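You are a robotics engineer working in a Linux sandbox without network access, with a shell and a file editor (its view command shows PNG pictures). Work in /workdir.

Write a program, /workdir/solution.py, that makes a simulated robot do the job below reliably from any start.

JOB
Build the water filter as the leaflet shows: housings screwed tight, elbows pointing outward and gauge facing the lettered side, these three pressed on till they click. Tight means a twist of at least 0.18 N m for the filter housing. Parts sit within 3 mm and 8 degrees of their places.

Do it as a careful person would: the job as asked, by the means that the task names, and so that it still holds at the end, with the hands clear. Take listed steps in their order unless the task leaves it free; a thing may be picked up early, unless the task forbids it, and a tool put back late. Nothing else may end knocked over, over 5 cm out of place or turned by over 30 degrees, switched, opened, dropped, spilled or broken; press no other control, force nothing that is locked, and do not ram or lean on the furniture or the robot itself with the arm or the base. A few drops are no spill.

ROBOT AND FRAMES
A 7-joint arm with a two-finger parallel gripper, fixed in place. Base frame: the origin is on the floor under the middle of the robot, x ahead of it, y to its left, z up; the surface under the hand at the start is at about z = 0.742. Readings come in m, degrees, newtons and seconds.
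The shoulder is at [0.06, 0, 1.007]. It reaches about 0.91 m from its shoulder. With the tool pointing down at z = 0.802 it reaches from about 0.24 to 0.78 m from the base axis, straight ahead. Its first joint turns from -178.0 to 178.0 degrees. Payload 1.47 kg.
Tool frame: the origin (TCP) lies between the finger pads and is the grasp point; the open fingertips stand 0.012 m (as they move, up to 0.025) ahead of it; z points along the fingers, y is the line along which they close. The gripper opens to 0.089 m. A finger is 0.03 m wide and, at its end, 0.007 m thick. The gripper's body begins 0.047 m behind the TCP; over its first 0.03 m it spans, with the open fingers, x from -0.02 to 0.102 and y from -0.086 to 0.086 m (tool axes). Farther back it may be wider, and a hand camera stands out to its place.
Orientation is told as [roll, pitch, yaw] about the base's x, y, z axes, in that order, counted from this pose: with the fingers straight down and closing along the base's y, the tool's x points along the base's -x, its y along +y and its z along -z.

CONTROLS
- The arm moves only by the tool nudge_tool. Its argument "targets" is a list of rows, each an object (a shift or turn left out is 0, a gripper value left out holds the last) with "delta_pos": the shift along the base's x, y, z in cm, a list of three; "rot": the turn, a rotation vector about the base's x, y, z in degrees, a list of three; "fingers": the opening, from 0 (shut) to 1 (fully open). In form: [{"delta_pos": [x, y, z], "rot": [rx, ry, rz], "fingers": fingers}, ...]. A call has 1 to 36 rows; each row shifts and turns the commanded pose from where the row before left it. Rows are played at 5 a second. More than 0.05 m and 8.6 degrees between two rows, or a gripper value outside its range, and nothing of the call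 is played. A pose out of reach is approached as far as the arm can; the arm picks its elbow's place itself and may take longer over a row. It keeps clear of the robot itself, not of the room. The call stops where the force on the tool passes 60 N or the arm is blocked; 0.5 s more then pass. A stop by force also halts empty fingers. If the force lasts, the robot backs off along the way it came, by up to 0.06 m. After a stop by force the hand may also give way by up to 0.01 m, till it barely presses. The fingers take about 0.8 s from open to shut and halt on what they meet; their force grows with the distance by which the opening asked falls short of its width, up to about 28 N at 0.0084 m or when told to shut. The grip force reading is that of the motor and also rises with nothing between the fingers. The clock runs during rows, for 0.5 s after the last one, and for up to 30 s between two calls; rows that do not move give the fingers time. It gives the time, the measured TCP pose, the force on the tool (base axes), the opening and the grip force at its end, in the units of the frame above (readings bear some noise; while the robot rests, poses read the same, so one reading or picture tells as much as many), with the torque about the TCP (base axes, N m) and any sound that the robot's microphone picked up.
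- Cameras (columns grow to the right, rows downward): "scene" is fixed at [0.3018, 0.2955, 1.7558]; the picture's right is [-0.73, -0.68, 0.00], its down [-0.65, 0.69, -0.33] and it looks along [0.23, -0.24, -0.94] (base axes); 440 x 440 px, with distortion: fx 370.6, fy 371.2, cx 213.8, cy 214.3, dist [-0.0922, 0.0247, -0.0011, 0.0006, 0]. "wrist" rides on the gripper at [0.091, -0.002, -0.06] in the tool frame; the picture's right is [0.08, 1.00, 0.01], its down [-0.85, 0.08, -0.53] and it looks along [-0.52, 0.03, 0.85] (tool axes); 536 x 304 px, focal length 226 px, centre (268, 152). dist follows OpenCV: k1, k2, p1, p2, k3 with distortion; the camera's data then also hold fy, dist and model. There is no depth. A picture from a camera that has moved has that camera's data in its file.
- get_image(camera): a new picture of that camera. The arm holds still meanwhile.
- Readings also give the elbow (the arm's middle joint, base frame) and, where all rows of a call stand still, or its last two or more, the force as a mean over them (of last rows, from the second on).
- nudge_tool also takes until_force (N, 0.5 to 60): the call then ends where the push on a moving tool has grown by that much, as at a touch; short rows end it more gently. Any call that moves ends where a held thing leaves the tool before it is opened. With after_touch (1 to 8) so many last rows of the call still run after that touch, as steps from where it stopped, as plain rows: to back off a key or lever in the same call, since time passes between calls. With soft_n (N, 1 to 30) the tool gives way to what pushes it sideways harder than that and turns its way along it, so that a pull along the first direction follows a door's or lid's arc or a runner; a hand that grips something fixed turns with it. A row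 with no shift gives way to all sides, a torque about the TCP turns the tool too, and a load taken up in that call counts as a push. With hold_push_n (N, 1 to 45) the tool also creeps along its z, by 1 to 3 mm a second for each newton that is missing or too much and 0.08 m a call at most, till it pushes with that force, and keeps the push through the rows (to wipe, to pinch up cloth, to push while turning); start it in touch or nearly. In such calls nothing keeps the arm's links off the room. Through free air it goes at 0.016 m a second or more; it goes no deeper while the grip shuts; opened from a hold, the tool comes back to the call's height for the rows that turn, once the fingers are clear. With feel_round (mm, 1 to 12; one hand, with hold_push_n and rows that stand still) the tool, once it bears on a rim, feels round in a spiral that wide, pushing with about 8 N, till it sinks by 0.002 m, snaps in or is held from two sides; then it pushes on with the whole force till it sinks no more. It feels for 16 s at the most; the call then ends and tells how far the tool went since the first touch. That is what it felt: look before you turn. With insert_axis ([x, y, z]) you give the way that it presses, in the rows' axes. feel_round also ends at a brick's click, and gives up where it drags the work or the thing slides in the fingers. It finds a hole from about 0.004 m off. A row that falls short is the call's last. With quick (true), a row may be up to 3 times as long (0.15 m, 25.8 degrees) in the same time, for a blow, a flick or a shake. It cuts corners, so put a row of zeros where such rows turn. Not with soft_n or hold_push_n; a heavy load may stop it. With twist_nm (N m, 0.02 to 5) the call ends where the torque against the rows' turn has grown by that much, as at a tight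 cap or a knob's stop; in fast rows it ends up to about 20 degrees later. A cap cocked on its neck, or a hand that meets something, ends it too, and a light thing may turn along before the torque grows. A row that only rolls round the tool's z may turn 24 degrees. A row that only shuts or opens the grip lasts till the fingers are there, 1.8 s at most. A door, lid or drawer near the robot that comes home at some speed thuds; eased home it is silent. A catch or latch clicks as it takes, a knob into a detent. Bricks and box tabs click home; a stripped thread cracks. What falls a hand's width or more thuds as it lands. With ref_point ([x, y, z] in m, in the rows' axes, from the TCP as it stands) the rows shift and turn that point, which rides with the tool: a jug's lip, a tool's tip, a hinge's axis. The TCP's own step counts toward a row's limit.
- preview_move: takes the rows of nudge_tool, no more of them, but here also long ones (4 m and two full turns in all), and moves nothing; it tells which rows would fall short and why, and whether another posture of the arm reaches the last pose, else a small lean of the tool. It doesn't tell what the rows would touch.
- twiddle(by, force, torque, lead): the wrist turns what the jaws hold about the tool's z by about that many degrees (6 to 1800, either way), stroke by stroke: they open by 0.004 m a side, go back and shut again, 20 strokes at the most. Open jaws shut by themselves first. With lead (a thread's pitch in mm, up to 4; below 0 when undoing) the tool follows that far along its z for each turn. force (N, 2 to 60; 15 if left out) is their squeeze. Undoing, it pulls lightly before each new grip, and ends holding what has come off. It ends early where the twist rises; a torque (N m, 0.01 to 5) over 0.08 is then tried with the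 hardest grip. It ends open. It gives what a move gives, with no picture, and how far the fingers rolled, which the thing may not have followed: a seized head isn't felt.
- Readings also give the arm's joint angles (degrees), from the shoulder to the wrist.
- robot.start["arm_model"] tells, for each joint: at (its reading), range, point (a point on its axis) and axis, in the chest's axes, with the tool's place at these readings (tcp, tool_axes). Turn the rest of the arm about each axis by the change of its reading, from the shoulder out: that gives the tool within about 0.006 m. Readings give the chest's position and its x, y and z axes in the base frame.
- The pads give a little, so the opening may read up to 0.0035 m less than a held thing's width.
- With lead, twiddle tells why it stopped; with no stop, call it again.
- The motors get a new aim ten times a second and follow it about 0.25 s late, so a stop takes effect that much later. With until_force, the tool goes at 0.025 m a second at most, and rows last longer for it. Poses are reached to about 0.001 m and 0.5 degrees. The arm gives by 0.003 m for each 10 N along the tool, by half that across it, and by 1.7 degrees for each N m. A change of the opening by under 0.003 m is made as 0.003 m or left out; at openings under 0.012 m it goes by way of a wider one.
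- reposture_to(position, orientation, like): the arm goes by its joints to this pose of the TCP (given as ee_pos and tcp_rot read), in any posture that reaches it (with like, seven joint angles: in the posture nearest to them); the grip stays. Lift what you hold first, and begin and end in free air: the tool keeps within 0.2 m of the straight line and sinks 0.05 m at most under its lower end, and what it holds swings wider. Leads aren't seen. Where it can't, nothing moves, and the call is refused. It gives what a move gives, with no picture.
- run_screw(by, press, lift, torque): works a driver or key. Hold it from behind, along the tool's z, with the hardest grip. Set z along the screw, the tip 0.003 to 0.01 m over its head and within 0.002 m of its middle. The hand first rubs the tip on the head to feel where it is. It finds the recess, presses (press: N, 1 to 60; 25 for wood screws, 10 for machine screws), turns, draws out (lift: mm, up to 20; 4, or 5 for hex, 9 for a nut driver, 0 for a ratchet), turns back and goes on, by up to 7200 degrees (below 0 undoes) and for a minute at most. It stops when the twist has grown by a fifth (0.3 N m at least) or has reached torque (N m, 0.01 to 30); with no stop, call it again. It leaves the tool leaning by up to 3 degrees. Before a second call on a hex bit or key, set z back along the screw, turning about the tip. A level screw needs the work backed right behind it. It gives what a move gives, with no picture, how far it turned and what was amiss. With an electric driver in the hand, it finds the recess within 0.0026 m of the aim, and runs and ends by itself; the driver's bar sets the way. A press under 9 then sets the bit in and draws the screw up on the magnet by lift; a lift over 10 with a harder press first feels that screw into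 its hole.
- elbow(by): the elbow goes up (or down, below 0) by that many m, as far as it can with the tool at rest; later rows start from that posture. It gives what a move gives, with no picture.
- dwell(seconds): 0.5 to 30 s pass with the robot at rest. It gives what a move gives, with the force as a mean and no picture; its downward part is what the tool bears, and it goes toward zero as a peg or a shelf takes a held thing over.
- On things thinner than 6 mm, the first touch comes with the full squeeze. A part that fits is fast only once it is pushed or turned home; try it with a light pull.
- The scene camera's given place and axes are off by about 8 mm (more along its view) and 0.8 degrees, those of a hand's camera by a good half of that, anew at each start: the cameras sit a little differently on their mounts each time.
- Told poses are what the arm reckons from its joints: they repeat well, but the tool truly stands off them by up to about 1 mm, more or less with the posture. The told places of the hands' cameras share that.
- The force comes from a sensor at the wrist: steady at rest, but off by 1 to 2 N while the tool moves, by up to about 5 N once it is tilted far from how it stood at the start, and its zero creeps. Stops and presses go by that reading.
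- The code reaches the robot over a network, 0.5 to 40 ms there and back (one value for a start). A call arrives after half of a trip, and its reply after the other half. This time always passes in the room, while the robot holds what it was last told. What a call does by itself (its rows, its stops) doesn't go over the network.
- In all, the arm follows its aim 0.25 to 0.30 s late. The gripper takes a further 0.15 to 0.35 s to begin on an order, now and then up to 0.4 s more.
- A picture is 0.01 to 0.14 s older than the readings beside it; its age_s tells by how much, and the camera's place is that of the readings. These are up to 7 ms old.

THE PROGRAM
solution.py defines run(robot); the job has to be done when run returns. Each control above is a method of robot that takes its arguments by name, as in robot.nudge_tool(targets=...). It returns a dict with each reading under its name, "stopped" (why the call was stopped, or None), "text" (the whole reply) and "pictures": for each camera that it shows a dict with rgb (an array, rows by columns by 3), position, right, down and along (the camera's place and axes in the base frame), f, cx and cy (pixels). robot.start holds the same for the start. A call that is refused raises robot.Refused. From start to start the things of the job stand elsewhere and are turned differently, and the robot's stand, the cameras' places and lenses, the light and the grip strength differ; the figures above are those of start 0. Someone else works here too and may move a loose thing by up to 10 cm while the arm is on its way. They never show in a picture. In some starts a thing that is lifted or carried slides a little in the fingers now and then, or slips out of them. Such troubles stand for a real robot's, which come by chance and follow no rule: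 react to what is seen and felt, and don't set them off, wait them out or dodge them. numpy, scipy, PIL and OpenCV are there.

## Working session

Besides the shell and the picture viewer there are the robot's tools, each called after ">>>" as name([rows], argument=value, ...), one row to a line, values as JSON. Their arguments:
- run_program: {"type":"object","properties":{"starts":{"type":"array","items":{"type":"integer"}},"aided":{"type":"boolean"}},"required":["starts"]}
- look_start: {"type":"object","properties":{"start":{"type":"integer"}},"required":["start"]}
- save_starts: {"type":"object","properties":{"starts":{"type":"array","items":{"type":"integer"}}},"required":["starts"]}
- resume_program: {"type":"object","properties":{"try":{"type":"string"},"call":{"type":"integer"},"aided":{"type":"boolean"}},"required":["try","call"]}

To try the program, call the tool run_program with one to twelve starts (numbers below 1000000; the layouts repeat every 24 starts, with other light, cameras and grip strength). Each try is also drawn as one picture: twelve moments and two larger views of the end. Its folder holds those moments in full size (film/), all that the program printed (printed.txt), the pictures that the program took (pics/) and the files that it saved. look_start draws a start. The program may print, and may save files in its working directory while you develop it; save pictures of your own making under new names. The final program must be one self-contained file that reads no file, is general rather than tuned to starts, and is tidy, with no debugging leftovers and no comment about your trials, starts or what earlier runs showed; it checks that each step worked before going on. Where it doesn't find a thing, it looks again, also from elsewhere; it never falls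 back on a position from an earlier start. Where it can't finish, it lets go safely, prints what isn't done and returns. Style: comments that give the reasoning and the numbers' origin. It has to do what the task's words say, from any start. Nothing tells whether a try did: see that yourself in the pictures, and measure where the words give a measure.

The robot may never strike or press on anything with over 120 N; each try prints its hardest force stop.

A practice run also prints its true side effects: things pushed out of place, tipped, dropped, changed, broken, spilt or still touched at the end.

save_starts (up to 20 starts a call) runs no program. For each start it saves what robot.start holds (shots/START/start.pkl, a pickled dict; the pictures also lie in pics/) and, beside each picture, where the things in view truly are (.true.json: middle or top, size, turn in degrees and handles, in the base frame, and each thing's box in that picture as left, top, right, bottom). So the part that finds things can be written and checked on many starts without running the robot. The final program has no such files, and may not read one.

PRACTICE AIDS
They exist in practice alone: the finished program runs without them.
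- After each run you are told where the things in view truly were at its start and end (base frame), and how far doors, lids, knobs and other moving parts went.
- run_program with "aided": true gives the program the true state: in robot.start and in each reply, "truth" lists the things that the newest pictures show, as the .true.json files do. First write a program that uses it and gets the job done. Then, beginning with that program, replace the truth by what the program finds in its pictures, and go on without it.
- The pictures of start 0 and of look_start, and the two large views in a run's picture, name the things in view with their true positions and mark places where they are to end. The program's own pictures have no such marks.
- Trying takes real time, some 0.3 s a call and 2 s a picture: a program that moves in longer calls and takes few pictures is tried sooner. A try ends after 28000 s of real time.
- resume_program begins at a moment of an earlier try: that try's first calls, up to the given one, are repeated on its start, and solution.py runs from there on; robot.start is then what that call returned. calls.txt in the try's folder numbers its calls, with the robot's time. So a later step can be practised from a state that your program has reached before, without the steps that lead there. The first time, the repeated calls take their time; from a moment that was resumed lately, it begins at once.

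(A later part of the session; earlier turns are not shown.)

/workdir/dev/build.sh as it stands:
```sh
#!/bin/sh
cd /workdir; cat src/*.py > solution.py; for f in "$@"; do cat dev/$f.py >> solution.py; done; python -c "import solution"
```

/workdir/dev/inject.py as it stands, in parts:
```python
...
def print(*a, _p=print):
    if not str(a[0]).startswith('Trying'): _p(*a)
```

View /workdir/runs/041_start65/film.png

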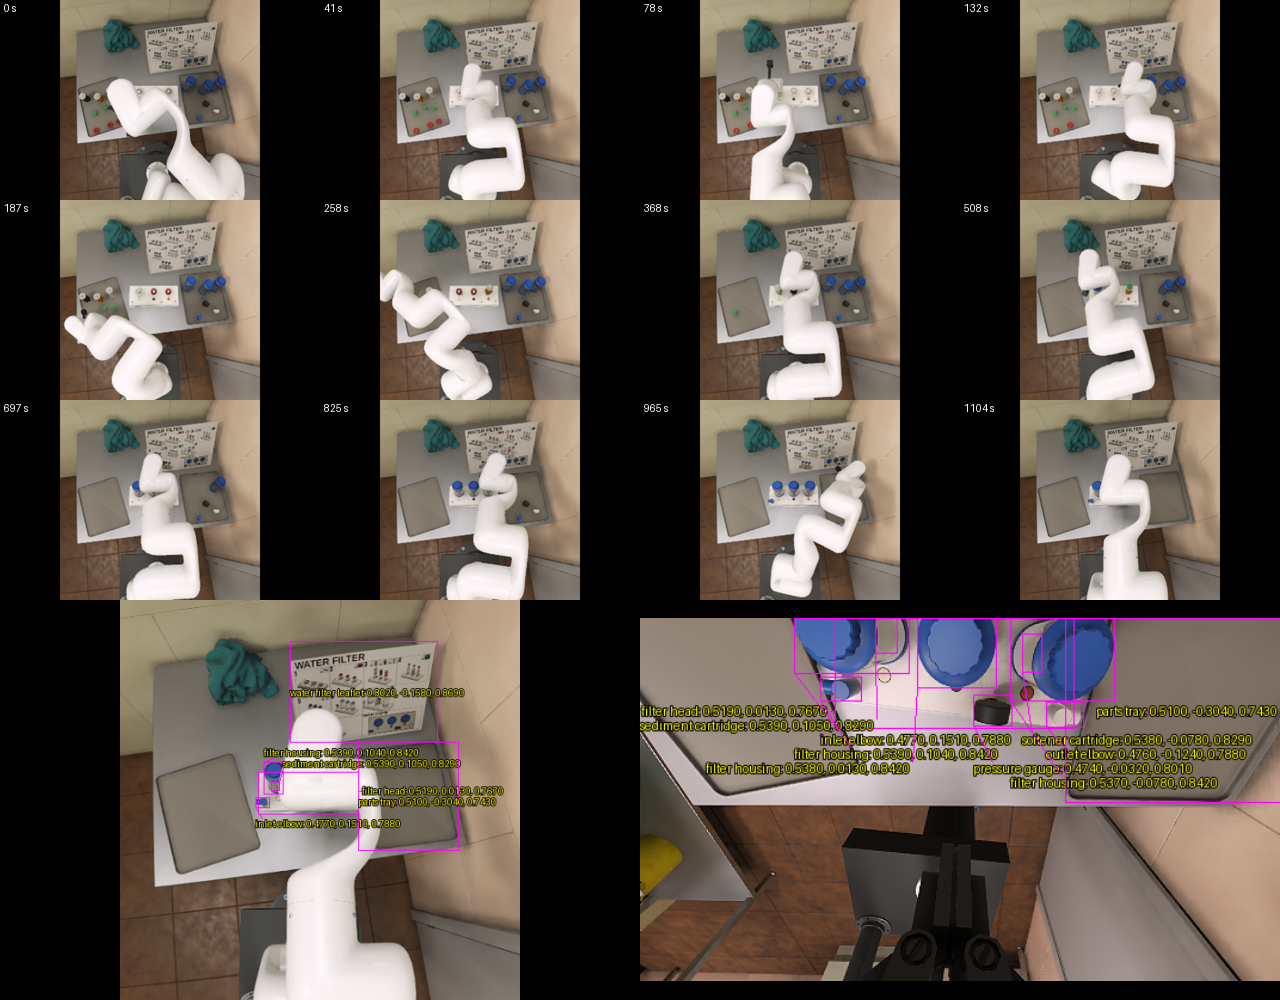

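```bash
cd /workdir; cat src/d_arm.py
```

```text
# --------------------------------------------------------------------- arm

SHOULDER = np.array([0.06, 0.0, 1.007])
NEAREST, FARTHEST = 0.16, 0.636     # shoulder to wrist; the arm is straight at 0.648 m
STIFFNESS = 1900.0      # N/m: what the arm and its servos give under a push from below
STILL = [{}, {}]        # rows that let the arm settle and give a mean force


def leftward(tool):
    """The level direction across the arm when its elbow is up."""
    return unit(np.cross(UP, tool[:3, 3] - 0.247 * tool[:3, 2] - SHOULDER))


def wrist_at(tool, flipped=False):
    """By the arm model the wrist lies 0.247 m behind the TCP and 0.076 m inward,
    or as far outward once it has turned over."""
    inward = unit(np.cross(leftward(tool), tool[:3, 2]))
    return tool[:3, 3] - 0.247 * tool[:3, 2] + (-0.076 if flipped else 0.076) * inward


def wrist_points(tool, depth):
    """The wrist's underside. It is 0.055 m thick around its middle, and its
    bracket stands out 0.1 m: sideways while the elbow is up, else downward too."""
    return wrist_at(tool) + np.vstack([circle(r, -depth, 20) for r in (0.02, 0.06, 0.1)])


def wrist_angle(tool):
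    """The last joint's angle when the elbow is straight up."""
    return wrap(bearing(tool[:3, 3] - SHOULDER) - heading_of(tool))


def row(shift=(0, 0, 0), rotation=(0, 0, 0)):
    return {'delta_pos': [100 * float(s) for s in shift], 'rot': [float(r) for r in rotation]}


def poses_along(poses, step):
    """The way through poses, one row's worth at a time; a row turns by 8.6 degrees at most."""
    way = poses[:1]
    for a, b in zip(poses, poses[1:]):
        shift, rotation = (b - a)[:3, 3], turn_between(a, b)
        count = int(max(np.linalg.norm(shift) / step, np.linalg.norm(rotation) / 8.4)) + 1
        way += [pose(a[:3, 3] + t * shift, spin(t * rotation) @ a[:3, :3])
                for t in np.linspace(0, 1, count + 1)[1:]]
    return way


def rows_along(poses, step):
    way = poses_along(poses, step)
    return [row((b - a)[:3, 3], turn_between(a, b)) for a, b in zip(way, way[1:])]


class Arm:
    """The robot's controls and its latest readings."""

    def __init__(self, robot):
        self.robot, self.state = robot, robot.start
        # Rows move the commanded pose. The measured one scatters about it by
        # 0.4 mm, so moves are planned from a copy of the commanded one.
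        self.aim = self.tool
        self.clicks, self.knocks = 0, 0

    @property
    def tool(self):
        return pose(self.state['ee_pos'], turn('xyz', self.state['tcp_rot']) @ hand_axes(180))

    @property
    def opening(self):
        return self.state['gripper_width']

    @property
    def holds(self):
        """Whether the fingers press on something other than each other."""
        return self.state['grip_force'] > 1.5 and self.opening > 3 * MM

    @property
    def force(self):
        return np.array(self.state.get('mean force', self.state['contact_force']))

    @property
    def twist(self):
        return self.state['ft_torque'][2]

    @property
    def joints(self):
        return self.state['joint angles']

    @property
    def swing(self):
        return abs((self.state['elbow'] - SHOULDER) @ leftward(self.tool))

    @property
    def flipped(self):
        """The wrist may turn over as a tilted hand comes in line with the forearm."""
        return abs(self.joints[4]) > 90

    def play(self, rows, **options):
        """Play any number of rows; gives the reason for a stop, if any."""
        for first in range(0, len(rows), 36):
            try:
                self.state = self.robot.nudge_tool(targets=rows[first:first + 36], **options)
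            except self.robot.Refused as refusal:
                raise Trouble(f'a move was refused ({refusal})') from refusal
            self.clicks += any(word in str(self.state.get('heard')) for word in ('snap', 'click'))
            if self.state['stopped']:
                self.aim = self.tool
                if 'left the tool' in self.state['stopped']:
                    raise Trouble('a part slipped out of the fingers')
                return self.state['stopped']
            if 'out of reach' in self.state['text']:
                self.aim = self.tool
                raise OutOfReach('a pose is out of reach')
        for done in rows:
            self.aim = pose(self.aim[:3, 3] + np.divide(done.get('delta_pos', 0), 100),
                            spin(done.get('rot', (0, 0, 0))) @ self.aim[:3, :3])
        return None

    def within_reach(self, tool):
        """A pose, shifted level toward or from the shoulder if the arm can't take it."""
        wrist = wrist_at(tool, self.flipped) - SHOULDER
        level = np.hypot(*wrist[:2])
        least, most = np.sqrt(np.maximum(np.square([NEAREST, FARTHEST]) - wrist[2] ** 2, 0))
        return shifted(tool, (np.clip(level, least, most) / level - 1) * wrist * [1, 1, 0])

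    def follow(self, poses, step=0.035):
        """Move through free air, skirting the end of the arm's reach. Where the
        arm gets no farther, it backs off along the way."""
        way = [self.aim, *map(self.within_reach, poses_along([self.aim, *poses], step)[1:])]

        def back_off():
            passed = np.argmin([np.linalg.norm(each - self.tool) for each in way[1:]])
            self.play(rows_along([self.aim, *way[passed::-1][:5]], step) + STILL)

        try:
            stopped = self.play(rows_along(way, step) + STILL)
        except OutOfReach:
            back_off()
            raise
        # A load, a tilt and the sensor's creep add up to 9 N at the most.
        if stopped or np.linalg.norm(self.force) > 11:
            self.knocks += 1
            back_off()
            raise Trouble('the arm met something on its way')
        # Let the copy drift toward the readings, lest errors add up.
        miss, twist = (self.tool - self.aim)[:3, 3], turn_between(self.aim, self.tool)
        share = 0.35 if np.linalg.norm(miss) < 1.5 * MM and np.linalg.norm(twist) < 1 else 1
        self.aim = pose(self.aim[:3, 3] + share * miss, spin(share * twist) @ self.aim[:3, :3])

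    def go(self, goal):
        """A short and gentle move."""
        self.follow([goal], step=0.012)

    def rise(self, height):
        self.go(shifted(self.aim, height * UP))

    def lower(self, goal, limit=3.5, step=2 * MM):
        """Go toward a pose until something is touched; tells whether it was.
        A stop takes 0.3 s, so 2 mm a row add about 5 N to the limit."""
        return bool(self.play(rows_along([self.aim, goal], step), until_force=limit))

    def fingers(self, opening):
        self.play([{'fingers': float(np.clip(opening / WIDEST, 0, 1))}] + STILL)

    def sweep(self, goal):
        """Poses on the straight way to a goal, with the hand turning the way
        round that the last joint allows. It stops at 175 degrees, and the
        swing of the elbow makes up for some more."""
        start = self.aim
        first = self.joints[6] + wrap(wrist_angle(start) + 180 * self.flipped - self.joints[6])
        last = first + wrap(wrist_angle(goal) - wrist_angle(start))
        if abs(last) > 188:
            last = wrap(last)
        yaw = bearing(goal[:3, 3] - SHOULDER) - bearing(start[:3, 3] - SHOULDER) + first - last
        rest = turn_between(start, pose(axes=turn('z', -yaw)) @ goal)
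        count = int(max(gap(start, goal) / 0.025, (abs(yaw) + np.linalg.norm(rest)) / 8)) + 1
        return [pose(start[:3, 3] + t * (goal - start)[:3, 3],
                     turn('z', t * yaw) @ spin(t * rest) @ start[:3, :3])
                for t in np.linspace(0, 1, count + 1)]

    def raise_elbow(self):
        """The elbow keeps any sideways swing that it has taken on. Near the last
        joint's end that swing is needed; elsewhere it is undone."""
        if self.swing > 0.05 and abs(wrist_angle(self.tool)) < 150:
            with contextlib.suppress(self.robot.Refused):
                self.state = self.robot.elbow(by=0.3)
                self.aim = self.tool

    def unwind(self, position):
        """If need be, go by the joints to the plain posture, with the elbow up and the
        camera outward, at a position straight ahead; this needs free air."""
        if self.swing > 0.05 or abs(self.joints[2]) > 30 or self.flipped:
            with contextlib.suppress(self.robot.Refused):
                self.state = self.robot.reposture_to(
                    position=position.tolist(), orientation=[0, 0, 180],
                    like=[0, 0, 0, 110, 0, 70, 0])
                self.aim = self.tool


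class Press:
    """A push straight down, from a hand that just touches.

    The bending arm turns half of a plain push into a sideways one, which
    would drag the loose head. So the push is built up in steps that cancel
    the sideways force, and it is taken back along the same line."""

    def __init__(self, arm):
        arm.play(STILL)
        self.arm, self.zero = arm, arm.force
        self.travel, self.clicks = np.zeros(3), arm.clicks
        # Measured: 0.38 mm toward the shoulder for each mm down pushes straight.
        self.slant = 0.38 * unit((SHOULDER - arm.tool[:3, 3]) * [1, 1, 0])

    def __enter__(self):
        return self

    def __exit__(self, *_):
        self.arm.play([row(-self.travel / 6)] * 6 + STILL)

    @property
    def force(self):
        return self.arm.force - self.zero

    def build_up(self, newtons):
        """Push until the force is reached or something clicks."""
        for _ in range(25):
            if self.arm.clicks > self.clicks or self.force[2] > newtons - 1:
                return
            down = min(2.5 * MM, (newtons - self.force[2]) / STIFFNESS)
            aside = np.clip(0.2 * MM * self.force * [1, 1, 0], -1.5 * MM, 1.5 * MM)
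            shift = down * (self.slant - UP) + aside
            self.travel += shift
            if self.arm.play([row(shift)] + STILL + STILL):
                return
```

```bash
cd /workdir; cat src/f_job.py
```

```text
# ----------------------------------------------------------------- looking

HOME = pose((0.45, 0.0, 1.06), hand_axes(0))
TABLE_GUESS = 0.742     # as given, to 1 cm; it only begins the search for the head
LOOK_DOWN = hand_axes(0, 28)    # the camera looks 31 degrees toward the fingers
SPREADS = (0.05, 0.09, 0.02)    # half the distance between an overview's two rows, in turn


class Scout:
    """Moves the hand about and keeps the bench up to date by its camera."""

    def __init__(self, robot):
        self.arm = Arm(robot)
        self.mount = np.eye(4)      # the camera's true seat against its told one
        self.bench = None
        self.held, self.grip, self.origin = None, None, None
        self.parking = False        # whether a place for the held part has been tried

    def look(self):
        picture = self.arm.robot.get_image(camera='wrist')['pictures']['wrist']
        return View(picture, self.arm.tool, self.arm.opening, self.mount)

    def go_home(self):
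        """Rise over everything and come to the middle before turning the hand."""
        arm = self.arm
        home = shifted(HOME, 0.12 * bool(self.held) * UP)   # a housing hangs that far down
        arm.rise(max(0.0, home[2, 3] - 0.06 - arm.tool[2, 3]))
        axes = turn('z', -bearing(arm.tool[:3, 3] - SHOULDER)) @ arm.tool[:3, :3]
        with contextlib.suppress(OutOfReach):   # up here, the joints can do the rest
            arm.follow(arm.sweep(pose(home[:3, 3], axes)))
        arm.unwind(home[:3, 3])
        arm.follow(arm.sweep(home))

    def travel(self, goal):
        """Go to a pose; where the arm's posture doesn't lead there, from a fresh one."""
        try:
            self.pass_over(goal)
        except OutOfReach:
            self.go_home()
            self.pass_over(goal)

    def pass_over(self, goal):
        """Go to a pose, passing 25 mm over whatever stands in the way."""
        arm, bench = self.arm, self.bench
        points = hand_points(round(arm.opening, 3))
        if self.held:
            load = scaled(np.linalg.inv(self.grip.tool), bench.size)
            points = np.vstack([points, apply(load, self.held.kind.shape.hull)])
        relief, way = bench.relief(without=[self.held]), arm.sweep(goal)
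        for step in way[1:-1]:
            step[1, 3] += bench.overhang(apply(step, points))
        # Twice, since a higher way may be drawn inward, over other things.
        for span in (1, 3):
            swept = (np.vstack([apply(step, points), wrist_points(step, 0.11)])
                     for step in map(arm.within_reach, way))
            need = np.array([step[2, 3] + max(0.0, 0.025 + relief.shortfall(body, 0.02))
                             for step, body in zip(way, swept)])
            # Climb at once to the greatest height needed; sink a step after the need.
            need = np.maximum.accumulate(need[::-1])[::-1]
            for step, height in zip(way, ndimage.maximum_filter1d(need, span)):
                step[2, 3] = height
        arm.follow([way[0], *way])
        arm.raise_elbow()
        arm.follow([way[-1], goal], step=0.02)

    def hover(self, part, tool):
        """The pose straight over `tool` at which the fingers just clear a part."""
        tips = apply(tool, np.vstack(fingertips(self.arm.opening)))[:, 2].min()
        return shifted(tool, max(0.0, self.bench.hull(part)[:, 2].max() + 0.014 - tips) * UP)

    def views_from(self, places):
        """Pictures straight down, from 10 cm over the tallest parts."""
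        views = []
        self.arm.fingers(0)         # shut fingers hide the least
        for x, y in places:
            self.arm.follow(self.arm.sweep(pose((x, y, 1.04), LOOK_DOWN)))
            views.append(self.look())
        return views

    def overview(self, spread):
        """Two rows of pictures from tray to tray; they stand 0.3 m to either side."""
        bench = self.bench
        x, y, _ = np.mean(bench.trays, (0, 1)) if bench.trays else bench.head[:3, 3]
        across = y + np.linspace(-0.29, 0.29, 4)
        return self.views_from([(x - 0.04 - spread, y) for y in across]
                               + [(x - 0.04 + spread, y) for y in across[::-1]])

    def measure_head(self, x):
        """Find the head, feel its height and calibrate the camera on it."""
        def sight(view, head, size):    # with the slack of an uncalibrated camera
            return refit(HEAD, head, size, [view], (7, 7, 3, 0.7, 0.7, 2))

        arm = self.arm
        views = self.views_from([(x, -0.14), (x, 0.2), (x, 0.03)])
        found = [find_head(view, HEAD, TABLE_GUESS + HEAD_HEIGHT * MM) for view in views]
        guesses = [(head, size) for score, head, size in found if score > GOOD]
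        if not guesses:
            raise Trouble('the filter head is not to be seen')
        # One picture may be off by a whole socket; the others then disagree.
        head, size = max(guesses, key=lambda guess: sum(sight(view, *guess)[1] for view in views))
        middle, behind = apply(scaled(head, size), [0, 25, 0]), bearing(head[:3, 1])
        arm.follow(arm.sweep(pose((*middle[:2], 1.0), hand_axes(behind))))
        for side, tilt, height in ((140, 0, 0.09), (75, 18, 0.16), (-75, 18, 0.16),
                                   (-140, 0, 0.09), (0, 25, 0.12), (0, 0, 0.09)):
            arm.follow(arm.sweep(pose(middle + height * UP, hand_axes(behind + side, tilt))))
            views.append(self.look())
        fits = [(view, *sight(view, head, size)) for view in views]
        sightings = [(view, frame, size) for view, frame, score in fits if score > CLEAR]
        _, frame, score = fits[-1]
        if score <= CLEAR or len(sightings) < 6:
            raise Trouble('the filter head is not where it seemed to be')
        # The face between the first two dots is bare.
        bare = apply(scaled(frame, size), [-PITCH / 2, -5, 0]) + tip_reach(0) * UP
        arm.follow([pose(bare + height * UP, hand_axes(behind)) for height in (0.06, 0.025)])
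        if not arm.lower(shifted(arm.tool, -0.05 * UP), step=1.4 * MM):
            raise Trouble('the filter head is not to be felt')
        top = arm.tool[2, 3] - tip_reach(0)
        arm.follow([pose((*bare[:2], 1.0), hand_axes(behind))])
        mount, head, size = calibrate(sightings, top)
        if min(agreement(HEAD, head, size, [view])[0] for view, _, _ in sightings) < GOOD:
            raise Trouble('the pictures of the filter head do not agree')
        self.mount, self.bench = mount, Bench(head, size)

    def find(self, kind, count, views):
        """The poses of `count` parts of a kind that are not known yet. They most
        likely stand, and on a tray; elsewhere there is much that may look like them."""
        bench, spots, found = self.bench, self.bench.spots(), []
        for rests, doubt in (([UPRIGHT], 0), (kind.rests, 0.1)):
            if sum(rank > CLEAR for rank, _ in found) < count:
                for score, frame in search(kind, bench.size, views, spots, rests):
                    astray = len(bench.trays) == 2 and not bench.on_tray(frame)
                    found.append((score - doubt - 0.3 * astray, frame))
                found = apart(found)
        if len(found) < count:
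            raise Trouble(f'the {kind.name} is not to be seen')
        return [frame for _, frame in found[:count]]

    def find_parts(self, views):
        """Find the trays and all fifteen parts; gives the cartridges' kinds in
        the order of the head's dots."""
        bench, size = self.bench, self.bench.size
        # The easiest to see come first, as their places are then out of question.
        for kind, count in ((CAP, 3), (HOUSING, 3), (WASHER, 3), (INLET, 1), (GAUGE, 1),
                            (ANY_CARTRIDGE, 3), (OUTLET, 1)):
            frames = self.find(kind, count, views)
            bench.parts += [Part(kind, frame) for frame in frames]
            if kind in (CAP, HOUSING):      # each stand on one of the trays
                inside = np.array([*np.mean(frames, 0)[:2, 3], bench.table + TRAY_RIM])
                bench.trays.append(find_tray(views, inside))
        probe, axis = CARTRIDGES['black'].shape, np.outer(np.arange(0, 70, 2), UP)
        cartridges = [part for part in bench.parts if part.kind is ANY_CARTRIDGE]
        shades = [shade(views, probe.covered_by(bench.neighbours(part.pose, 0.3, part)),
                        scaled(part.pose, size), axis, 'black') for part in cartridges]
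        for part, name in zip(cartridges, colour_names(shades)):
            part.kind = CARTRIDGES[name]
        dots = [shade(views, HEAD, scaled(bench.head, size), dot[None], 'dark') for dot in DOTS]
        return [CARTRIDGES[name] for name in colour_names(dots)]

    def survey(self):
        """Find the whole kit, looking from other places if need be."""
        for x, spread in zip((0.5, 0.44, 0.56), SPREADS):
            try:
                self.go_home()
                self.measure_head(x)
                return self.find_parts(self.overview(spread))
            except Trouble as trouble:
                print(f'Looking again: {trouble}.')
        raise Trouble('the kit was not found complete')

    def take_stock(self, views):
        """Find the head and the loose parts again after something went amiss."""
        bench, size, shape = self.bench, self.bench.size, self.bench.assembly()
        near = nearest(views, bench.head[:3, 3])
        guesses = [bench.head] + [find_head(view, shape, bench.head[2, 3])[1] for view in near]
        # It may have been moved by 10 cm; a match farther off is one by chance.
        head, score = max((refit(shape, bench.levelled(guess), size, near, (4, 4, 0, 0, 0, 3))
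                           for guess in guesses
                           if guess is not None and close(guess, bench.head, 0.13, 60)),
                          key=lambda f: f[1])
        if score < GOOD:
            raise Trouble('the filter head is not to be seen')
        bench.move_head(head)
        for part in bench.parts:
            if part.seat is None and not part.lost:
                near, slack = nearest(views, part.pose[:3, 3]), (4, 4, 0, 0, 0, part.kind.yaw_slack)
                frame, score = fit(bench.seen(part), part.pose, size, near, slack)
                part.pose, part.lost = (part.pose, True) if score < FAIR else (frame, False)
        for part in bench.parts:
            if part.lost:
                self.find_again(part, views)

    def find_again(self, part, views):
        """Look closely where a lost part seems to be, nearby places first."""
        bench, last = self.bench, part.pose
        found = search_any_way(part.kind, bench.size, views, bench.spots())
        for _, frame in sorted(found, key=lambda f: 0.4 * gap(f[1], last) - f[0])[:3]:
            part.pose = frame
            if self.look_closer(part):
                return
        part.pose = last

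    def look_closer(self, part):
        """Find how a part rests near its supposed pose; tells whether it is there.
        That takes several sides: from one, a small part that stands looks much
        like one that lies a little farther off."""
        bench, views = self.bench, []
        middle, relief = bench.hull(part).mean(0), bench.relief()
        self.arm.fingers(0)
        for side in (-100, 0, 100):
            tool = plan_look(bench, relief, middle, side)
            if tool is not None:
                self.travel(tool)
                views.append(self.look())
        part.lost = True
        spots = bench.spots()
        spots = spots[np.linalg.norm((spots - middle)[:, :2], axis=1) < 0.09]
        for _, frame in search_any_way(part.kind, bench.size, views, spots)[:1]:
            part.pose, part.lost = frame, False
        return not part.lost

    def track_head(self, view):
        """The head is loose, so it is found anew in each picture that is acted on."""
        bench = self.bench
        frame, score = refit(bench.seen_head(), bench.head, bench.size, [view],
                             (3, 3, 0.3, 0.1, 0.1, 3))
        stayed = gap(frame, bench.head) < 2 * MM    # within one picture's error
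        if score < (WEAK if stayed else GOOD):
            raise Trouble('the filter head is no longer where it was')
        bench.move_head(0.65 * frame + 0.35 * bench.head if stayed else frame)

    def track_loose(self, part, view):
        """Check a part where it was last seen, and refine its pose."""
        size, rock = self.bench.size, 0 if part.stands else 3
        frame, score = refit(self.bench.seen(part), part.pose, size, [view],
                             (4, 4, 0.3, rock, rock, part.kind.yaw_slack))
        if score < WEAK:
            part.lost = True
            raise Trouble(f'the {part.kind.name} is no longer where it was')
        part.pose = right_way_round(part.kind, frame, size, [view])

    def track_load(self, view, slack):
        """The held part's pose and agreement, with the slack counted at the pads."""
        bench, part = self.bench, self.held
        part.pose = view.tool @ np.linalg.inv(self.grip.tool)
        pads = view.tool @ pose((tip_reach(self.grip.width) - 0.008) * UP)
        return refit(bench.seen(part), part.pose, bench.size, [view], slack, pads)

    def check_load(self, view, limit):
        """One picture shows that the load has slid, but hardly how far along the
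        line of sight. So a part that has is put down and taken afresh; a small
        difference on that line is the pictures' error, and is split between them."""
        part, sight = self.held, turn('z', heading_of(view.tool))[:, 0]
        # Only a tall part, seen along different lines at its two ends, shows how
        # it has sunk. Only the gauge's round dial can roll between the pads.
        sink, roll = 4 * (part.kind.height > 50), 3 * (part.kind is GAUGE)
        frame, score = self.track_load(view, (4, 0.5, sink, roll, 3, 0))
        if score < WEAK or gap(frame, part.pose) > limit:
            raise Trouble(f'the {part.kind.name} has slid in the fingers')
        shift = (frame - part.pose)[:3, 3]
        part.pose = shifted(part.pose, shift - sight * (shift @ sight) / 2)
        self.grip = self.grip._replace(tool=np.linalg.inv(part.pose) @ view.tool)


# ---------------------------------------------------------------- handling

class Handler(Scout):
    """Picks parts up, and turns them until they can be mounted."""

    def approach(self, part, grip):
        """Look at a part from just above; tells whether the grip still suits it."""
        planned = part.pose
        if abs(self.arm.joints[2]) > 60 or self.arm.flipped:    # the arm has wound itself up
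            self.go_home()
        self.arm.fingers(grip.width + PLAY)
        self.travel(self.hover(part, planned @ grip.tool))
        self.track_loose(part, self.look())
        return close(planned, part.pose, 4 * MM, 12)

    def take(self, part, grip):
        """Close the fingers on a part that the hand is over."""
        arm, goal = self.arm, part.pose @ grip.tool
< truncated lines 282-320 >
... # fingers that have lost their load need time to shut
        if self.held and arm.holds:
            self.park()
        elif self.held:
            part, self.held = self.held, None
            part.pose, part.lost = arm.tool @ np.linalg.inv(self.grip.tool), part.seat is None
        elif arm.holds:
            arm.fingers(arm.opening + PLAY)
        self.go_home()

    def drag_clear(self, part):
        """Draw a part that the fingers can't get round into the open."""
        arm, opening = self.arm, 0.045 if part.kind is WASHER else 0
        tool, shift = plan_dragging(self.bench, part, opening)
        arm.fingers(opening)
        self.travel(shifted(tool, 0.02 * UP))
        arm.lower(shifted(tool, -0.008 * UP), step=MM)
        arm.rise(MM)        # a finger that presses would take the tray along
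        arm.lower(shifted(arm.aim, shift), limit=6)
        arm.rise(0.025)

    def make_room(self, part):
        """Set aside what keeps the hand from a part, or else move the part itself."""
        for other in in_the_way(self.bench, part):
            grip = plan_grip(self.bench, other, other_grips)
            if grip:
                if self.approach(other, grip):
                    self.take(other, grip)
                    self.park(away_from=part)
                return
        self.drag_clear(part)

    def fetch(self, part, over):
        """Get a part into the hand by a grip that can bring it to the pose `over`."""
        bench, hemmed_in = self.bench, False
        for _ in range(12):
            grip = plan_grip(bench, part, useful_grips, over if part.stands else None)
            final = grip and part.stands
            grip = grip or plan_grip(bench, part, other_grips)
            if not grip:
                if hemmed_in:       # by a close look too
                    self.make_room(part)
                if not self.look_closer(part):
                    raise Trouble(f'the {part.kind.name} is no longer where it was')
            elif self.approach(part, grip):
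                self.take(part, grip)
                if final:
                    return
                self.park()
            hemmed_in = not grip
        raise Trouble(f'the {part.kind.name} does not come to stand right')


# ---------------------------------------------------------------- building

# Where else to try when a part meets its peg's top, in mm along and across the
# line of sight. A picture tells least along that line, so it comes first.
OFFSETS = ((0, 0), (1.5, 0), (-1.5, 0), (0, 1.5), (0, -1.5), (3, 0), (-3, 0))
ATTEMPTS = 9
THREAD_PITCH = 3.0      # mm, by how far a housing sinks in one turn
TIGHT = 0.22            # N m: the 0.18 asked for, with room for the sensor's error


class Step:
    """One part of the leaflet, with its seat in the head's millimetres."""

    def __init__(self, kind, at, yaw=0):
        self.kind, self.seat = kind, pose(at, turn('z', yaw))
        self.offsets = itertools.cycle(OFFSETS)
        self.part, self.checked, self.setbacks = None, False, 0

    @property
    def done(self):
        return self.checked and self.part.seat is self.seat


def leaflet(cartridges):
    """The leaflet's steps in its order."""
    # The sockets farthest from a part's tray come first, so that nothing is
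    # carried over what has just been mounted.
    sockets = list(zip(SOCKETS, cartridges))
    return ([Step(WASHER, at) for at, _ in sockets[::-1]]
            + [Step(kind, at + 9 * UP) for at, kind in sockets[::-1]]
            + [Step(CAP, at + 94 * UP) for at, _ in sockets[::-1]]
            + [Step(HOUSING, at) for at, _ in sockets]
            + [Step(INLET, INLET_PIN, 180), Step(OUTLET, OUTLET_PIN), Step(GAUGE, GAUGE_PIN, -90)])


class Builder(Handler):
    """Puts the filter together."""

    @contextlib.contextmanager
    def listening(self, part):
        """A push fit is fast if a click is heard meanwhile."""
        clicks = self.arm.clicks
        try:
            yield
        finally:
            part.fast |= part.kind.side is not None and self.arm.clicks > clicks

    def line_up(self, seat, height):
        """Hold the load's foot `height` mm over its seat, by a picture of both."""
        arm, bench = self.arm, self.bench

        def goal():
            return shifted(bench.on_head(seat) @ self.grip.tool, height * bench.size * UP)

        for _ in range(4):
            if gap(goal(), arm.tool) > 0.015:
                self.travel(goal())
            elif arm.lower(goal(), step=4 * MM):
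                raise Trouble(f'the {self.held.kind.name} met something over its seat')
            view = self.look()
            self.check_load(view, 2.6 * MM)
            self.track_head(view)
            if close(goal(), arm.tool, 3 * MM, 3):
                return
        raise Trouble(f'the {self.held.kind.name} does not come to rest over its seat')

    def put_on(self, seat, offsets):
        """Slide the held part over its peg and leave it there."""
        arm, bench, part = self.arm, self.bench, self.held
        kind, size = part.kind, bench.size
        turned = facing(kind, seat, self.grip)
        if kind.hollow:
            self.line_up(turned, kind.entry)
        for offset in itertools.islice(offsets, len(OFFSETS)):
            self.line_up(turned, kind.peg + 14)
            home = bench.on_head(turned) @ self.grip.tool
            home = shifted(home, turn('z', heading_of(home)) @ [*offset, 0] * MM)
            arm.go(shifted(home, (kind.peg + 5) * size * UP))
            # A close fit rubs with up to 8 N as it centres itself.
            with self.listening(part):
                arm.lower(shifted(home, (kind.short - 3) * size * UP), limit=10, step=MM)
            if part.fast or arm.tool[2, 3] - home[2, 3] < size * (kind.peg + kind.short) / 2:
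                if kind is WASHER:
                    self.check_load(self.look(), 4 * MM)
                part.seat = seat
                self.let_go(part, shifted(bench.on_head(seat), kind.short * size * UP))
                return
            arm.rise(0.008)
        raise Trouble(f'the {kind.name} does not go onto its seat')

    def height_over_seat(self, part, view):
        """How many mm a part on its peg is short of its seat, or None if it
        isn't on it. Since the peg centres it, one picture gives that to 0.5 mm."""
        bench, kind = self.bench, part.kind
        part.pose = seat = bench.on_head(part.seat)
        if kind is WASHER:
            height = washer_height(view, scaled(seat, bench.size))
            part.pose = shifted(seat, (height or 0) * bench.size * UP)
            return height
        frame, score = refit(bench.seen(part), seat, bench.size, [view],
                             (0.4, 0.4, 4, 0, 0, kind.yaw_slack))
        frame = right_way_round(kind, frame, bench.size, [view])
        # Of the 8 degrees allowed, 2 are left for the picture's error.
        if score < WEAK or not close(seat, frame, 3 * MM, 6):
            return None
        part.pose = frame
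        return (frame - seat)[2, 3] / bench.size

    def inspect(self, part):
        """Look at a part on its peg, if need be from several places; gives its
        height over the seat, with the hand left above it."""
        bench, kind = self.bench, part.kind
        grip = useful_grips(kind, bench.size, UPRIGHT)[0]
        if self.arm.opening < grip.width:
            self.arm.fingers(grip.width + PLAY)
        for yaw, higher in ((0, 0), (0, 0.03), (12, 0.06)):
            tool = bench.on_head(yawed(facing(kind, part.seat, grip), yaw)) @ grip.tool
            self.travel(shifted(self.hover(part, tool), higher * UP))
            view = self.look()
            self.track_head(view)
            height = self.height_over_seat(part, view)
            if height is not None:
                return height
        if not part.fast:
            part.seat, part.lost = None, True
        raise Trouble(f'the {kind.name} does not sit right')

    def press_on(self, part, newtons):
        """Push on a part's top with the fingertips; in a grip it would slide."""
        arm, bench = self.arm, self.bench
        arm.fingers(0.018 if part.kind is WASHER else 0)    # astride the spigot, or shut
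        axes = hand_axes(heading_of(arm.tool))
        top = apply(scaled(bench.on_head(part.seat), bench.size), part.kind.height * UP)
        # 3 mm toward the camera keep the wrist off the housings.
        home = pose(top + tip_reach(0) * UP + 3 * MM * axes[:, 0], axes)
        arm.go(shifted(self.hover(part, home), -6 * MM * UP))
        with self.listening(part):
            if not arm.lower(shifted(home, -5 * MM * UP), step=MM):
                part.seat, part.lost = None, True
                raise Trouble(f'the {part.kind.name} is not to be felt')
            with Press(arm) as press:
                press.build_up(newtons)
        arm.rise(0.014)

    def settle(self, part):
        """See that a washer, a cartridge or a cap is all the way down."""
        if self.inspect(part) > 2:
            self.press_on(part, 20)
            if self.inspect(part) > 2.5:
                part.seat = None
                raise Trouble(f'the {part.kind.name} sticks on its way down')

    def click_home(self, part):
        """Press on a push fit, unless it has clicked as it was put on."""
        self.inspect(part)
        if not part.fast:
            self.press_on(part, 50)     # the hardest fits take about 42 N
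        if not part.fast:
            height = self.inspect(part)
            if height > 2 * part.kind.short:    # surely loose, so it can be taken off again
                part.seat = None
            if height > part.kind.short / 3:
                raise Trouble(f'the {part.kind.name} does not click')

    def screw_down(self, part):
        """Turn a housing that stands on its thread until it is tight. The thread
        has 2.3 turns, which is four strokes of the wrist."""
        arm, size = self.arm, self.bench.size
        knob = standing_grips(HOUSING, size, [0], [0])[0]
        self.inspect(part)
        for _ in range(7):
            foot = part.pose[:3, 3] + 2 * MM * UP
            start = pose(foot, turn('z', bearing(foot - SHOULDER) + 140)) @ knob.tool
            arm.follow(arm.sweep(self.hover(part, start)))
            if arm.lower(start, step=4 * MM):
                raise Trouble('the fingers met something at a filter housing')
            arm.play(STILL)
            zero, part.fast = arm.twist, True
            arm.fingers(0)
            # It runs free with 0.02 N m; the hand sinks with the thread.
            lead = -THREAD_PITCH * size * 10 / 360 * UP
            tight = arm.play([row(lead, -10 * UP)] * 26, twist_nm=0.07) and self.tighten(zero)
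            self.let_go(part, part.pose)
            height = self.inspect(part)
            if tight and height < 2.5:
                return
            if height > (HOUSING.peg + HOUSING.short) / 2:
                part.seat, part.fast = None, False
                raise Trouble('a filter housing does not take its thread')
        raise Trouble('a filter housing does not come down tight')

    def tighten(self, zero):
        """The last 30 degrees, in which the seal takes 0.15 to 0.3 N m; tells whether
        the twist was enough. By itself the head would turn along at 0.25 N m; pushed
        onto the table with 22 N it stands twice that. The steps are small because
        the thread ends at a hard stop, where a degree adds 0.6 N m."""
        twists = []
        with Press(self.arm) as press:
            press.build_up(22)
            for _ in range(60):
                self.arm.play([row(rotation=-0.7 * UP)] + STILL)
                twists.append(self.arm.twist - zero)
                if twists[-1] > np.clip(min(twists[-4:]) + 0.08, 0.3, 0.42):
                    break
        return max(twists) > TIGHT

    def mount_part(self, step):
        """Do a step, or what is left of it."""
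        bench, kind = self.bench, step.kind
        step.checked = False
        if step.part is None or step.part.seat is not step.seat:
            step.part = min((p for p in bench.parts if p.kind is kind and p.seat is None),
                            key=lambda p: p.lost + gap(p.pose, bench.head))
            if step.part.lost:
                raise Trouble(f'the {kind.name} is not to be seen')
            self.fetch(step.part, bench.on_head(shifted(step.seat, kind.entry * UP)))
            self.put_on(step.seat, step.offsets)
        if kind is HOUSING:
            self.screw_down(step.part)
        elif kind.side is None:
            self.settle(step.part)
        else:
            self.click_home(step.part)
        step.checked = True

    def recover(self, step):
        """Empty the hand and see how things are after a setback in a step."""
        bench = self.bench
        bench.caution = 0.015 * self.arm.knocks
        over_seat = gap(self.arm.tool, bench.on_head(step.seat)) < 0.02
        if over_seat and self.held and self.held is step.part:
            step.part.seat = step.seat      # if it has fallen here, then onto its peg
        self.withdraw()
        views = self.overview(SPREADS[step.setbacks % len(SPREADS)])
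        self.take_stock(views)
        # What fell may have knocked a cartridge or a cap off its seat.
        for part in bench.uppermost():
            near = nearest(views, part.pose[:3, 3])
            _, score = fit(bench.seen(part), part.pose, bench.size, near, (1, 1, 1, 0, 0, 0))
            if score < CLEAR and not part.fast and part is not step.part:
                self.settle(part)

    def build(self, steps):
        """Work through the steps, always at the first that is not done."""
        amiss = False
        while step := next((step for step in steps if not step.done), None):
            try:
                if amiss:
                    self.recover(step)
                self.mount_part(step)
                amiss = False
            except Trouble as trouble:
                amiss, step.setbacks = True, step.setbacks + 1
                # After three knocks, something unseen must be in the arm's way.
                if step.setbacks == ATTEMPTS or self.arm.knocks > 2:
                    raise
                print(f'Trying again: {trouble}.')

    def stand_clear(self):
        for _ in range(3):
            with contextlib.suppress(Trouble):
                self.withdraw()
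                return
        print('Not done: the hand could not be taken clear.')


def run(robot):
    builder = Builder(robot)
    steps = leaflet(CARTRIDGES.values())
    try:
        steps = leaflet(builder.survey())
        builder.build(steps)
        print('The filter is built.')
    except (Trouble, ValueError) as trouble:    # the latter: a fit with nothing to go by
        left = ', '.join(step.kind.name for step in steps if not step.done)
        print(f'Not done: {trouble}. Still to mount: {left}.')
    finally:
        builder.stand_clear()
```

```bash
cd /workdir; python - <<'E'
L=[l.split() for l in open('runs/041_start65/calls.txt')]
p=0;out=[]
for l in L:
    t=float(l[1]); n=l[3]
    out.append(f"{l[0]}:{'IMG' if n=='get_image' else ('' if n=='nudge_tool' else n[:3])}{'' if n=='get_image' else round(t-p,1)}")
    p=t
print(' '.join(out[230:]))
E
cat runs/041_start65/pics/040_wrist.json
```

```text
231:IMG 232:5.4 233:1.9 234:1.0 235:1.5 236:7.4 237:1.7 238:1.6 239:4.1 240:1.4 241:IMG 242:5.4 243:1.9 244:1.0 245:1.5 246:7.4 247:1.5 248:1.6 249:4.2 250:1.3 251:IMG 252:5.4 253:2.0 254:0.9 255:1.7 256:4.4 257:1.0 258:1.5 259:1.6 260:1.5 261:1.5 262:1.6 263:1.5 264:1.2 265:1.1 266:1.2 267:1.1 268:1.2 269:1.1 270:1.2 271:1.1 272:1.1 273:1.2 274:1.1 275:1.2 276:1.1 277:1.2 278:1.1 279:1.1 280:1.2 281:1.1 282:1.2 283:1.1 284:1.2 285:1.1 286:1.1 287:2.2 288:1.5 289:1.6 290:2.0 291:1.3 292:IMG 293:1.6 294:4.8 295:1.3 296:IMG 297:1.3 298:2.3 299:1.7 300:IMG 301:4.8 302:1.4 303:IMG 304:6.0 305:IMG 306:1.5 307:3.4 308:1.9 309:1.6 310:1.6 311:1.3 312:IMG 313:5.0 314:2.0 315:0.9 316:1.8 317:6.1 318:1.6 319:1.5 320:4.4 321:1.4 322:IMG 323:5.0 324:2.0 325:0.9 326:1.6 327:6.1 328:1.5 329:1.6 330:4.4 331:1.3 332:IMG 333:5.0 334:1.9 335:1.0 336:1.5 337:4.7 338:0.9 339:1.6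 340:1.5 341:1.6 342:1.5 343:1.6 344:1.5 345:1.2 346:1.1 347:1.2 348:1.1 349:1.1 350:1.2 351:1.1 352:1.2 353:1.1 354:1.2 355:1.1 356:1.1 357:1.2 358:1.1 359:1.2 360:1.1 361:1.2 362:1.1 363:1.1 364:1.2 365:1.1 366:1.2 367:1.1 368:1.2 369:1.1 370:1.2 371:1.1 372:1.2 373:1.1 374:2.1 375:1.6 376:1.5 377:2.4 378:1.4 379:IMG 380:1.6 381:4.6 382:1.3 383:IMG 384:1.2 385:2.4 386:1.7 387:IMG 388:4.8 389:1.3 390:IMG 391:6.0 392:IMG 393:1.5 394:3.5 395:2.0 396:1.5 397:1.6 398:1.4 399:IMG 400:4.8 401:2.0 402:0.9 403:1.7 404:7.8 405:1.7 406:1.6 407:4.8 408:1.3 409:IMG 410:4.9 411:1.9 412:1.0 413:1.7 414:7.7 415:1.6 416:1.5 417:4.8 418:1.4 419:IMG 420:4.8 421:2.0 422:0.9 423:1.8 424:4.0 425:1.0 426:1.5 427:1.6 428:1.5 429:1.6 430:1.5 431:1.6 432:1.5 433:1.1 434:1.2 435:1.1 436:1.2 437:1.1 438:1.2 439:1.1 440:1.1 441:1.2 442:1.1 443:1.2 444:1.1 445:1.2 446:1.1 447:1.2 448:1.1 449:1.1 450:1.2 451:1.1 452:1.2 453:1.1 454:1.2 455:1.1 456:1.2 457:1.1 458:1.1 459:1.2 460:1.1 461:1.2 462:1.1 463:2.2 464:1.5 465:1.5 466:2.6 467:1.4 468:IMG 469:1.5 470:4.6 471:1.3 472:IMG 473:1.2 474:3.0 475:1.7 476:IMG 477:5.5 478:1.7 479:IMG 480:1.4 481:4.7 482:2.0 483:1.8 484:1.9 485:2.2 486:IMG 487:2.0 488:1.2 489:2.4 490:1.0 491:1.5 492:1.6 493:1.5 494:1.5 495:1.6 496:1.5 497:1.6 498:1.5 499:1.6 500:1.5 501:1.6 502:2.1 503:1.3 504:1.9 505:6.4 506:1.5 507:IMG 508:1.2 509:2.9 510:1.8 511:IMG 512:7.5 513:elb1.0 514:1.3 515:4.7 516:1.5 517:1.6 518:1.5 519:4.0 520:elb1.2 521:1.4 522:IMG 523:1.2 524:2.9 525:1.6 526:IMG 527:5.4 528:2.2 529:IMG 530:1.5 531:4.7 532:2.2 533:1.7 534:2.0 535:2.1 536:IMG 537:2.3 538:1.2 539:2.5 540:0.9 541:1.6 542:1.5 543:1.5 544:1.6 545:1.5 546:1.6 547:1.5 548:1.6 549:1.5 550:1.5 551:2.2 552:1.3 553:2.0 554:6.0 555:1.4 556:IMG 557:1.2 558:3.9 559:2.1 560:IMG 561:5.7 562:2.1 563:IMG 564:1.6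 565:5.0 566:1.5 567:2.0 568:1.7 569:2.0 570:IMG 571:2.3 572:1.1 573:2.8 574:0.9 575:1.6 576:1.5 577:1.5 578:1.6 579:1.5 580:1.6 581:1.5 582:1.6 583:1.5 584:2.2 585:1.3 586:1.3 587:3.2 588:1.9 589:rep3.8 590:1.4
{"position": [0.4519, -0.2704, 1.1379], "right": [0.1023, -0.9944, 0.0268], "down": [-0.9929, -0.1004, 0.0636], "along": [-0.0606, -0.0332, -0.9976], "f": 212.9, "cx": 268.0, "cy": 152.0, "age_s": 0.025}
```

```bash
cd /workdir; cp solution.py keep/solution_041.py
cat > solution.py <<'E'
def run(robot):
    print(robot.start.get('stopped'), robot.start.get('heard'))
    print(robot.start['text'][:900])
E
```

```text
(no output)
```

>>> resume_program(try="041_start65", call=501)

```text
start 65: the program ran to its end; ended at 931 s after 0 calls; force stops 1, the hardest at 60 N; side effects: filter inlet is still touched; picture: runs/042_start65/film.png
truly, at the start (base frame, m): filter head middle [0.518, 0.013, 0.767], turned -90.0 degrees; seat washer middle [0.305, 0.368, 0.745], turned -166.0 degrees; end cap middle [0.413, 0.383, 0.747], turned 66.0 degrees; sediment cartridge middle [0.536, 0.279, 0.79], turned 80.0 degrees; seat washer middle [0.338, 0.284, 0.745], turned 58.0 degrees; end cap middle [0.446, 0.32, 0.747], turned -22.0 degrees; carbon cartridge middle [0.502, 0.439, 0.79], turned -58.0 degrees; seat washer middle [0.36, 0.231, 0.745], turned 143.0 degrees; end cap middle [0.441, 0.265, 0.747], turned -42.0 degrees; softener cartridge middle [0.499, 0.35, 0.79], turned 80.0 degrees; inlet elbow middle [0.374, -0.261, 0.758], turned -170.0 degrees; outlet elbow middle [0.412, -0.37, 0.758], turned 67.0 degrees; filter housing middle [0.575, -0.206, 0.812], turned -30.0 degrees; pressure gauge middle [0.456, -0.305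, 0.771], turned 45.0 degrees; filter housing middle [0.553, -0.308, 0.812], turned 91.0 degrees; filter housing middle [0.571, -0.383, 0.812], turned -80.0 degrees
truly, at the end (base frame, m): filter head middle [0.519, 0.013, 0.767], turned -90.0 degrees; sediment cartridge middle [0.539, 0.105, 0.829], turned 51.0 degrees; carbon cartridge middle [0.539, 0.013, 0.829], turned -99.0 degrees; softener cartridge middle [0.538, -0.078, 0.829], turned -19.0 degrees; inlet elbow middle [0.477, 0.151, 0.788], turned -90.0 degrees; outlet elbow middle [0.412, -0.37, 0.758], turned 67.0 degrees; filter housing middle [0.539, 0.104, 0.842], turned 15.0 degrees; pressure gauge middle [0.456, -0.305, 0.771], turned 45.0 degrees; filter housing middle [0.538, 0.013, 0.842], turned -173.0 degrees; filter housing middle [0.537, -0.078, 0.842], turned -124.0 degrees; parts tray middle [0.461, 0.336, 0.743], turned -72.0 degrees; water filter leaflet middle [0.802, -0.158, 0.869], turned -81.0 degrees
None snap
t: 931.1
ee_pos: [0.4734, 0.1456, 0.8305]
tcp_rot: [0.6, -1.6, -0.5]
contact_force: [-0.7, -1.9, 41.4]
mean force: [-0.9, -1.81, 41.34]
ft_torque: [0.08, 0.17, 0.0]
gripper_width: 0.0
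grip_force: 22.2
joint angles: [23.6, 5.7, -4.2, 135.6, 0.7, 37.1, -160.6]
elbow: [0.136, 0.029, 1.2932]
joints allow a turn about the tool's z of: [360.0, -10.0]
chest position: [-0.0005, -0.0001, 1.007]
chest axes: [[1.0, 0.0, 0.0006], [0.0, 1.0, 0.0002], [-0.0006, -0.0002, 1.0]]
heard: snap
stops so far: 1, the hardest at 60 N
```

>>> resume_program(try="041_start65", call=468)

```text
start 65: the program ran to its end; ended at 873 s after 0 calls; force stops 1, the hardest at 60 N; side effects: the hand isn't clear of filter housing; picture: runs/043_start65/film.png
truly, at the start (base frame, m): filter head middle [0.518, 0.013, 0.767], turned -90.0 degrees; seat washer middle [0.305, 0.368, 0.745], turned -166.0 degrees; end cap middle [0.413, 0.383, 0.747], turned 66.0 degrees; sediment cartridge middle [0.536, 0.279, 0.79], turned 80.0 degrees; seat washer middle [0.338, 0.284, 0.745], turned 58.0 degrees; end cap middle [0.446, 0.32, 0.747], turned -22.0 degrees; carbon cartridge middle [0.502, 0.439, 0.79], turned -58.0 degrees; seat washer middle [0.36, 0.231, 0.745], turned 143.0 degrees; end cap middle [0.441, 0.265, 0.747], turned -42.0 degrees; softener cartridge middle [0.499, 0.35, 0.79], turned 80.0 degrees; inlet elbow middle [0.374, -0.261, 0.758], turned -170.0 degrees; outlet elbow middle [0.412, -0.37, 0.758], turned 67.0 degrees; filter housing middle [0.575, -0.206, 0.812], turned -30.0 degrees; pressure gauge middle [0.456, -0.305, 0.771], turned 45.0 degrees; filter housing middle [0.553, -0.308, 0.812], turned 91.0 degrees; filter housing middle [0.571, -0.383, 0.812], turned -80.0 degrees
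truly, at the end (base frame, m): filter head middle [0.519, 0.013, 0.767], turned -90.0 degrees; end cap middle [0.539, 0.105, 0.878], turned -25.0 degrees; sediment cartridge middle [0.539, 0.105, 0.829], turned 51.0 degrees; carbon cartridge middle [0.539, 0.013, 0.829], turned -99.0 degrees; softener cartridge middle [0.538, -0.078, 0.829], turned -19.0 degrees; inlet elbow middle [0.374, -0.261, 0.758], turned -170.0 degrees; outlet elbow middle [0.412, -0.37, 0.758], turned 67.0 degrees; filter housing middle [0.539, 0.104, 0.842], turned 15.0 degrees; pressure gauge middle [0.456, -0.305, 0.771], turned 45.0 degrees; filter housing middle [0.538, 0.013, 0.842], turned -173.0 degrees; filter housing middle [0.537, -0.078, 0.842], turned -124.0 degrees; water filter leaflet middle [0.802, -0.158, 0.869], turned -81.0 degrees; parts tray middle [0.51, -0.304, 0.743], turned -84.0 degrees
None None
taken
```

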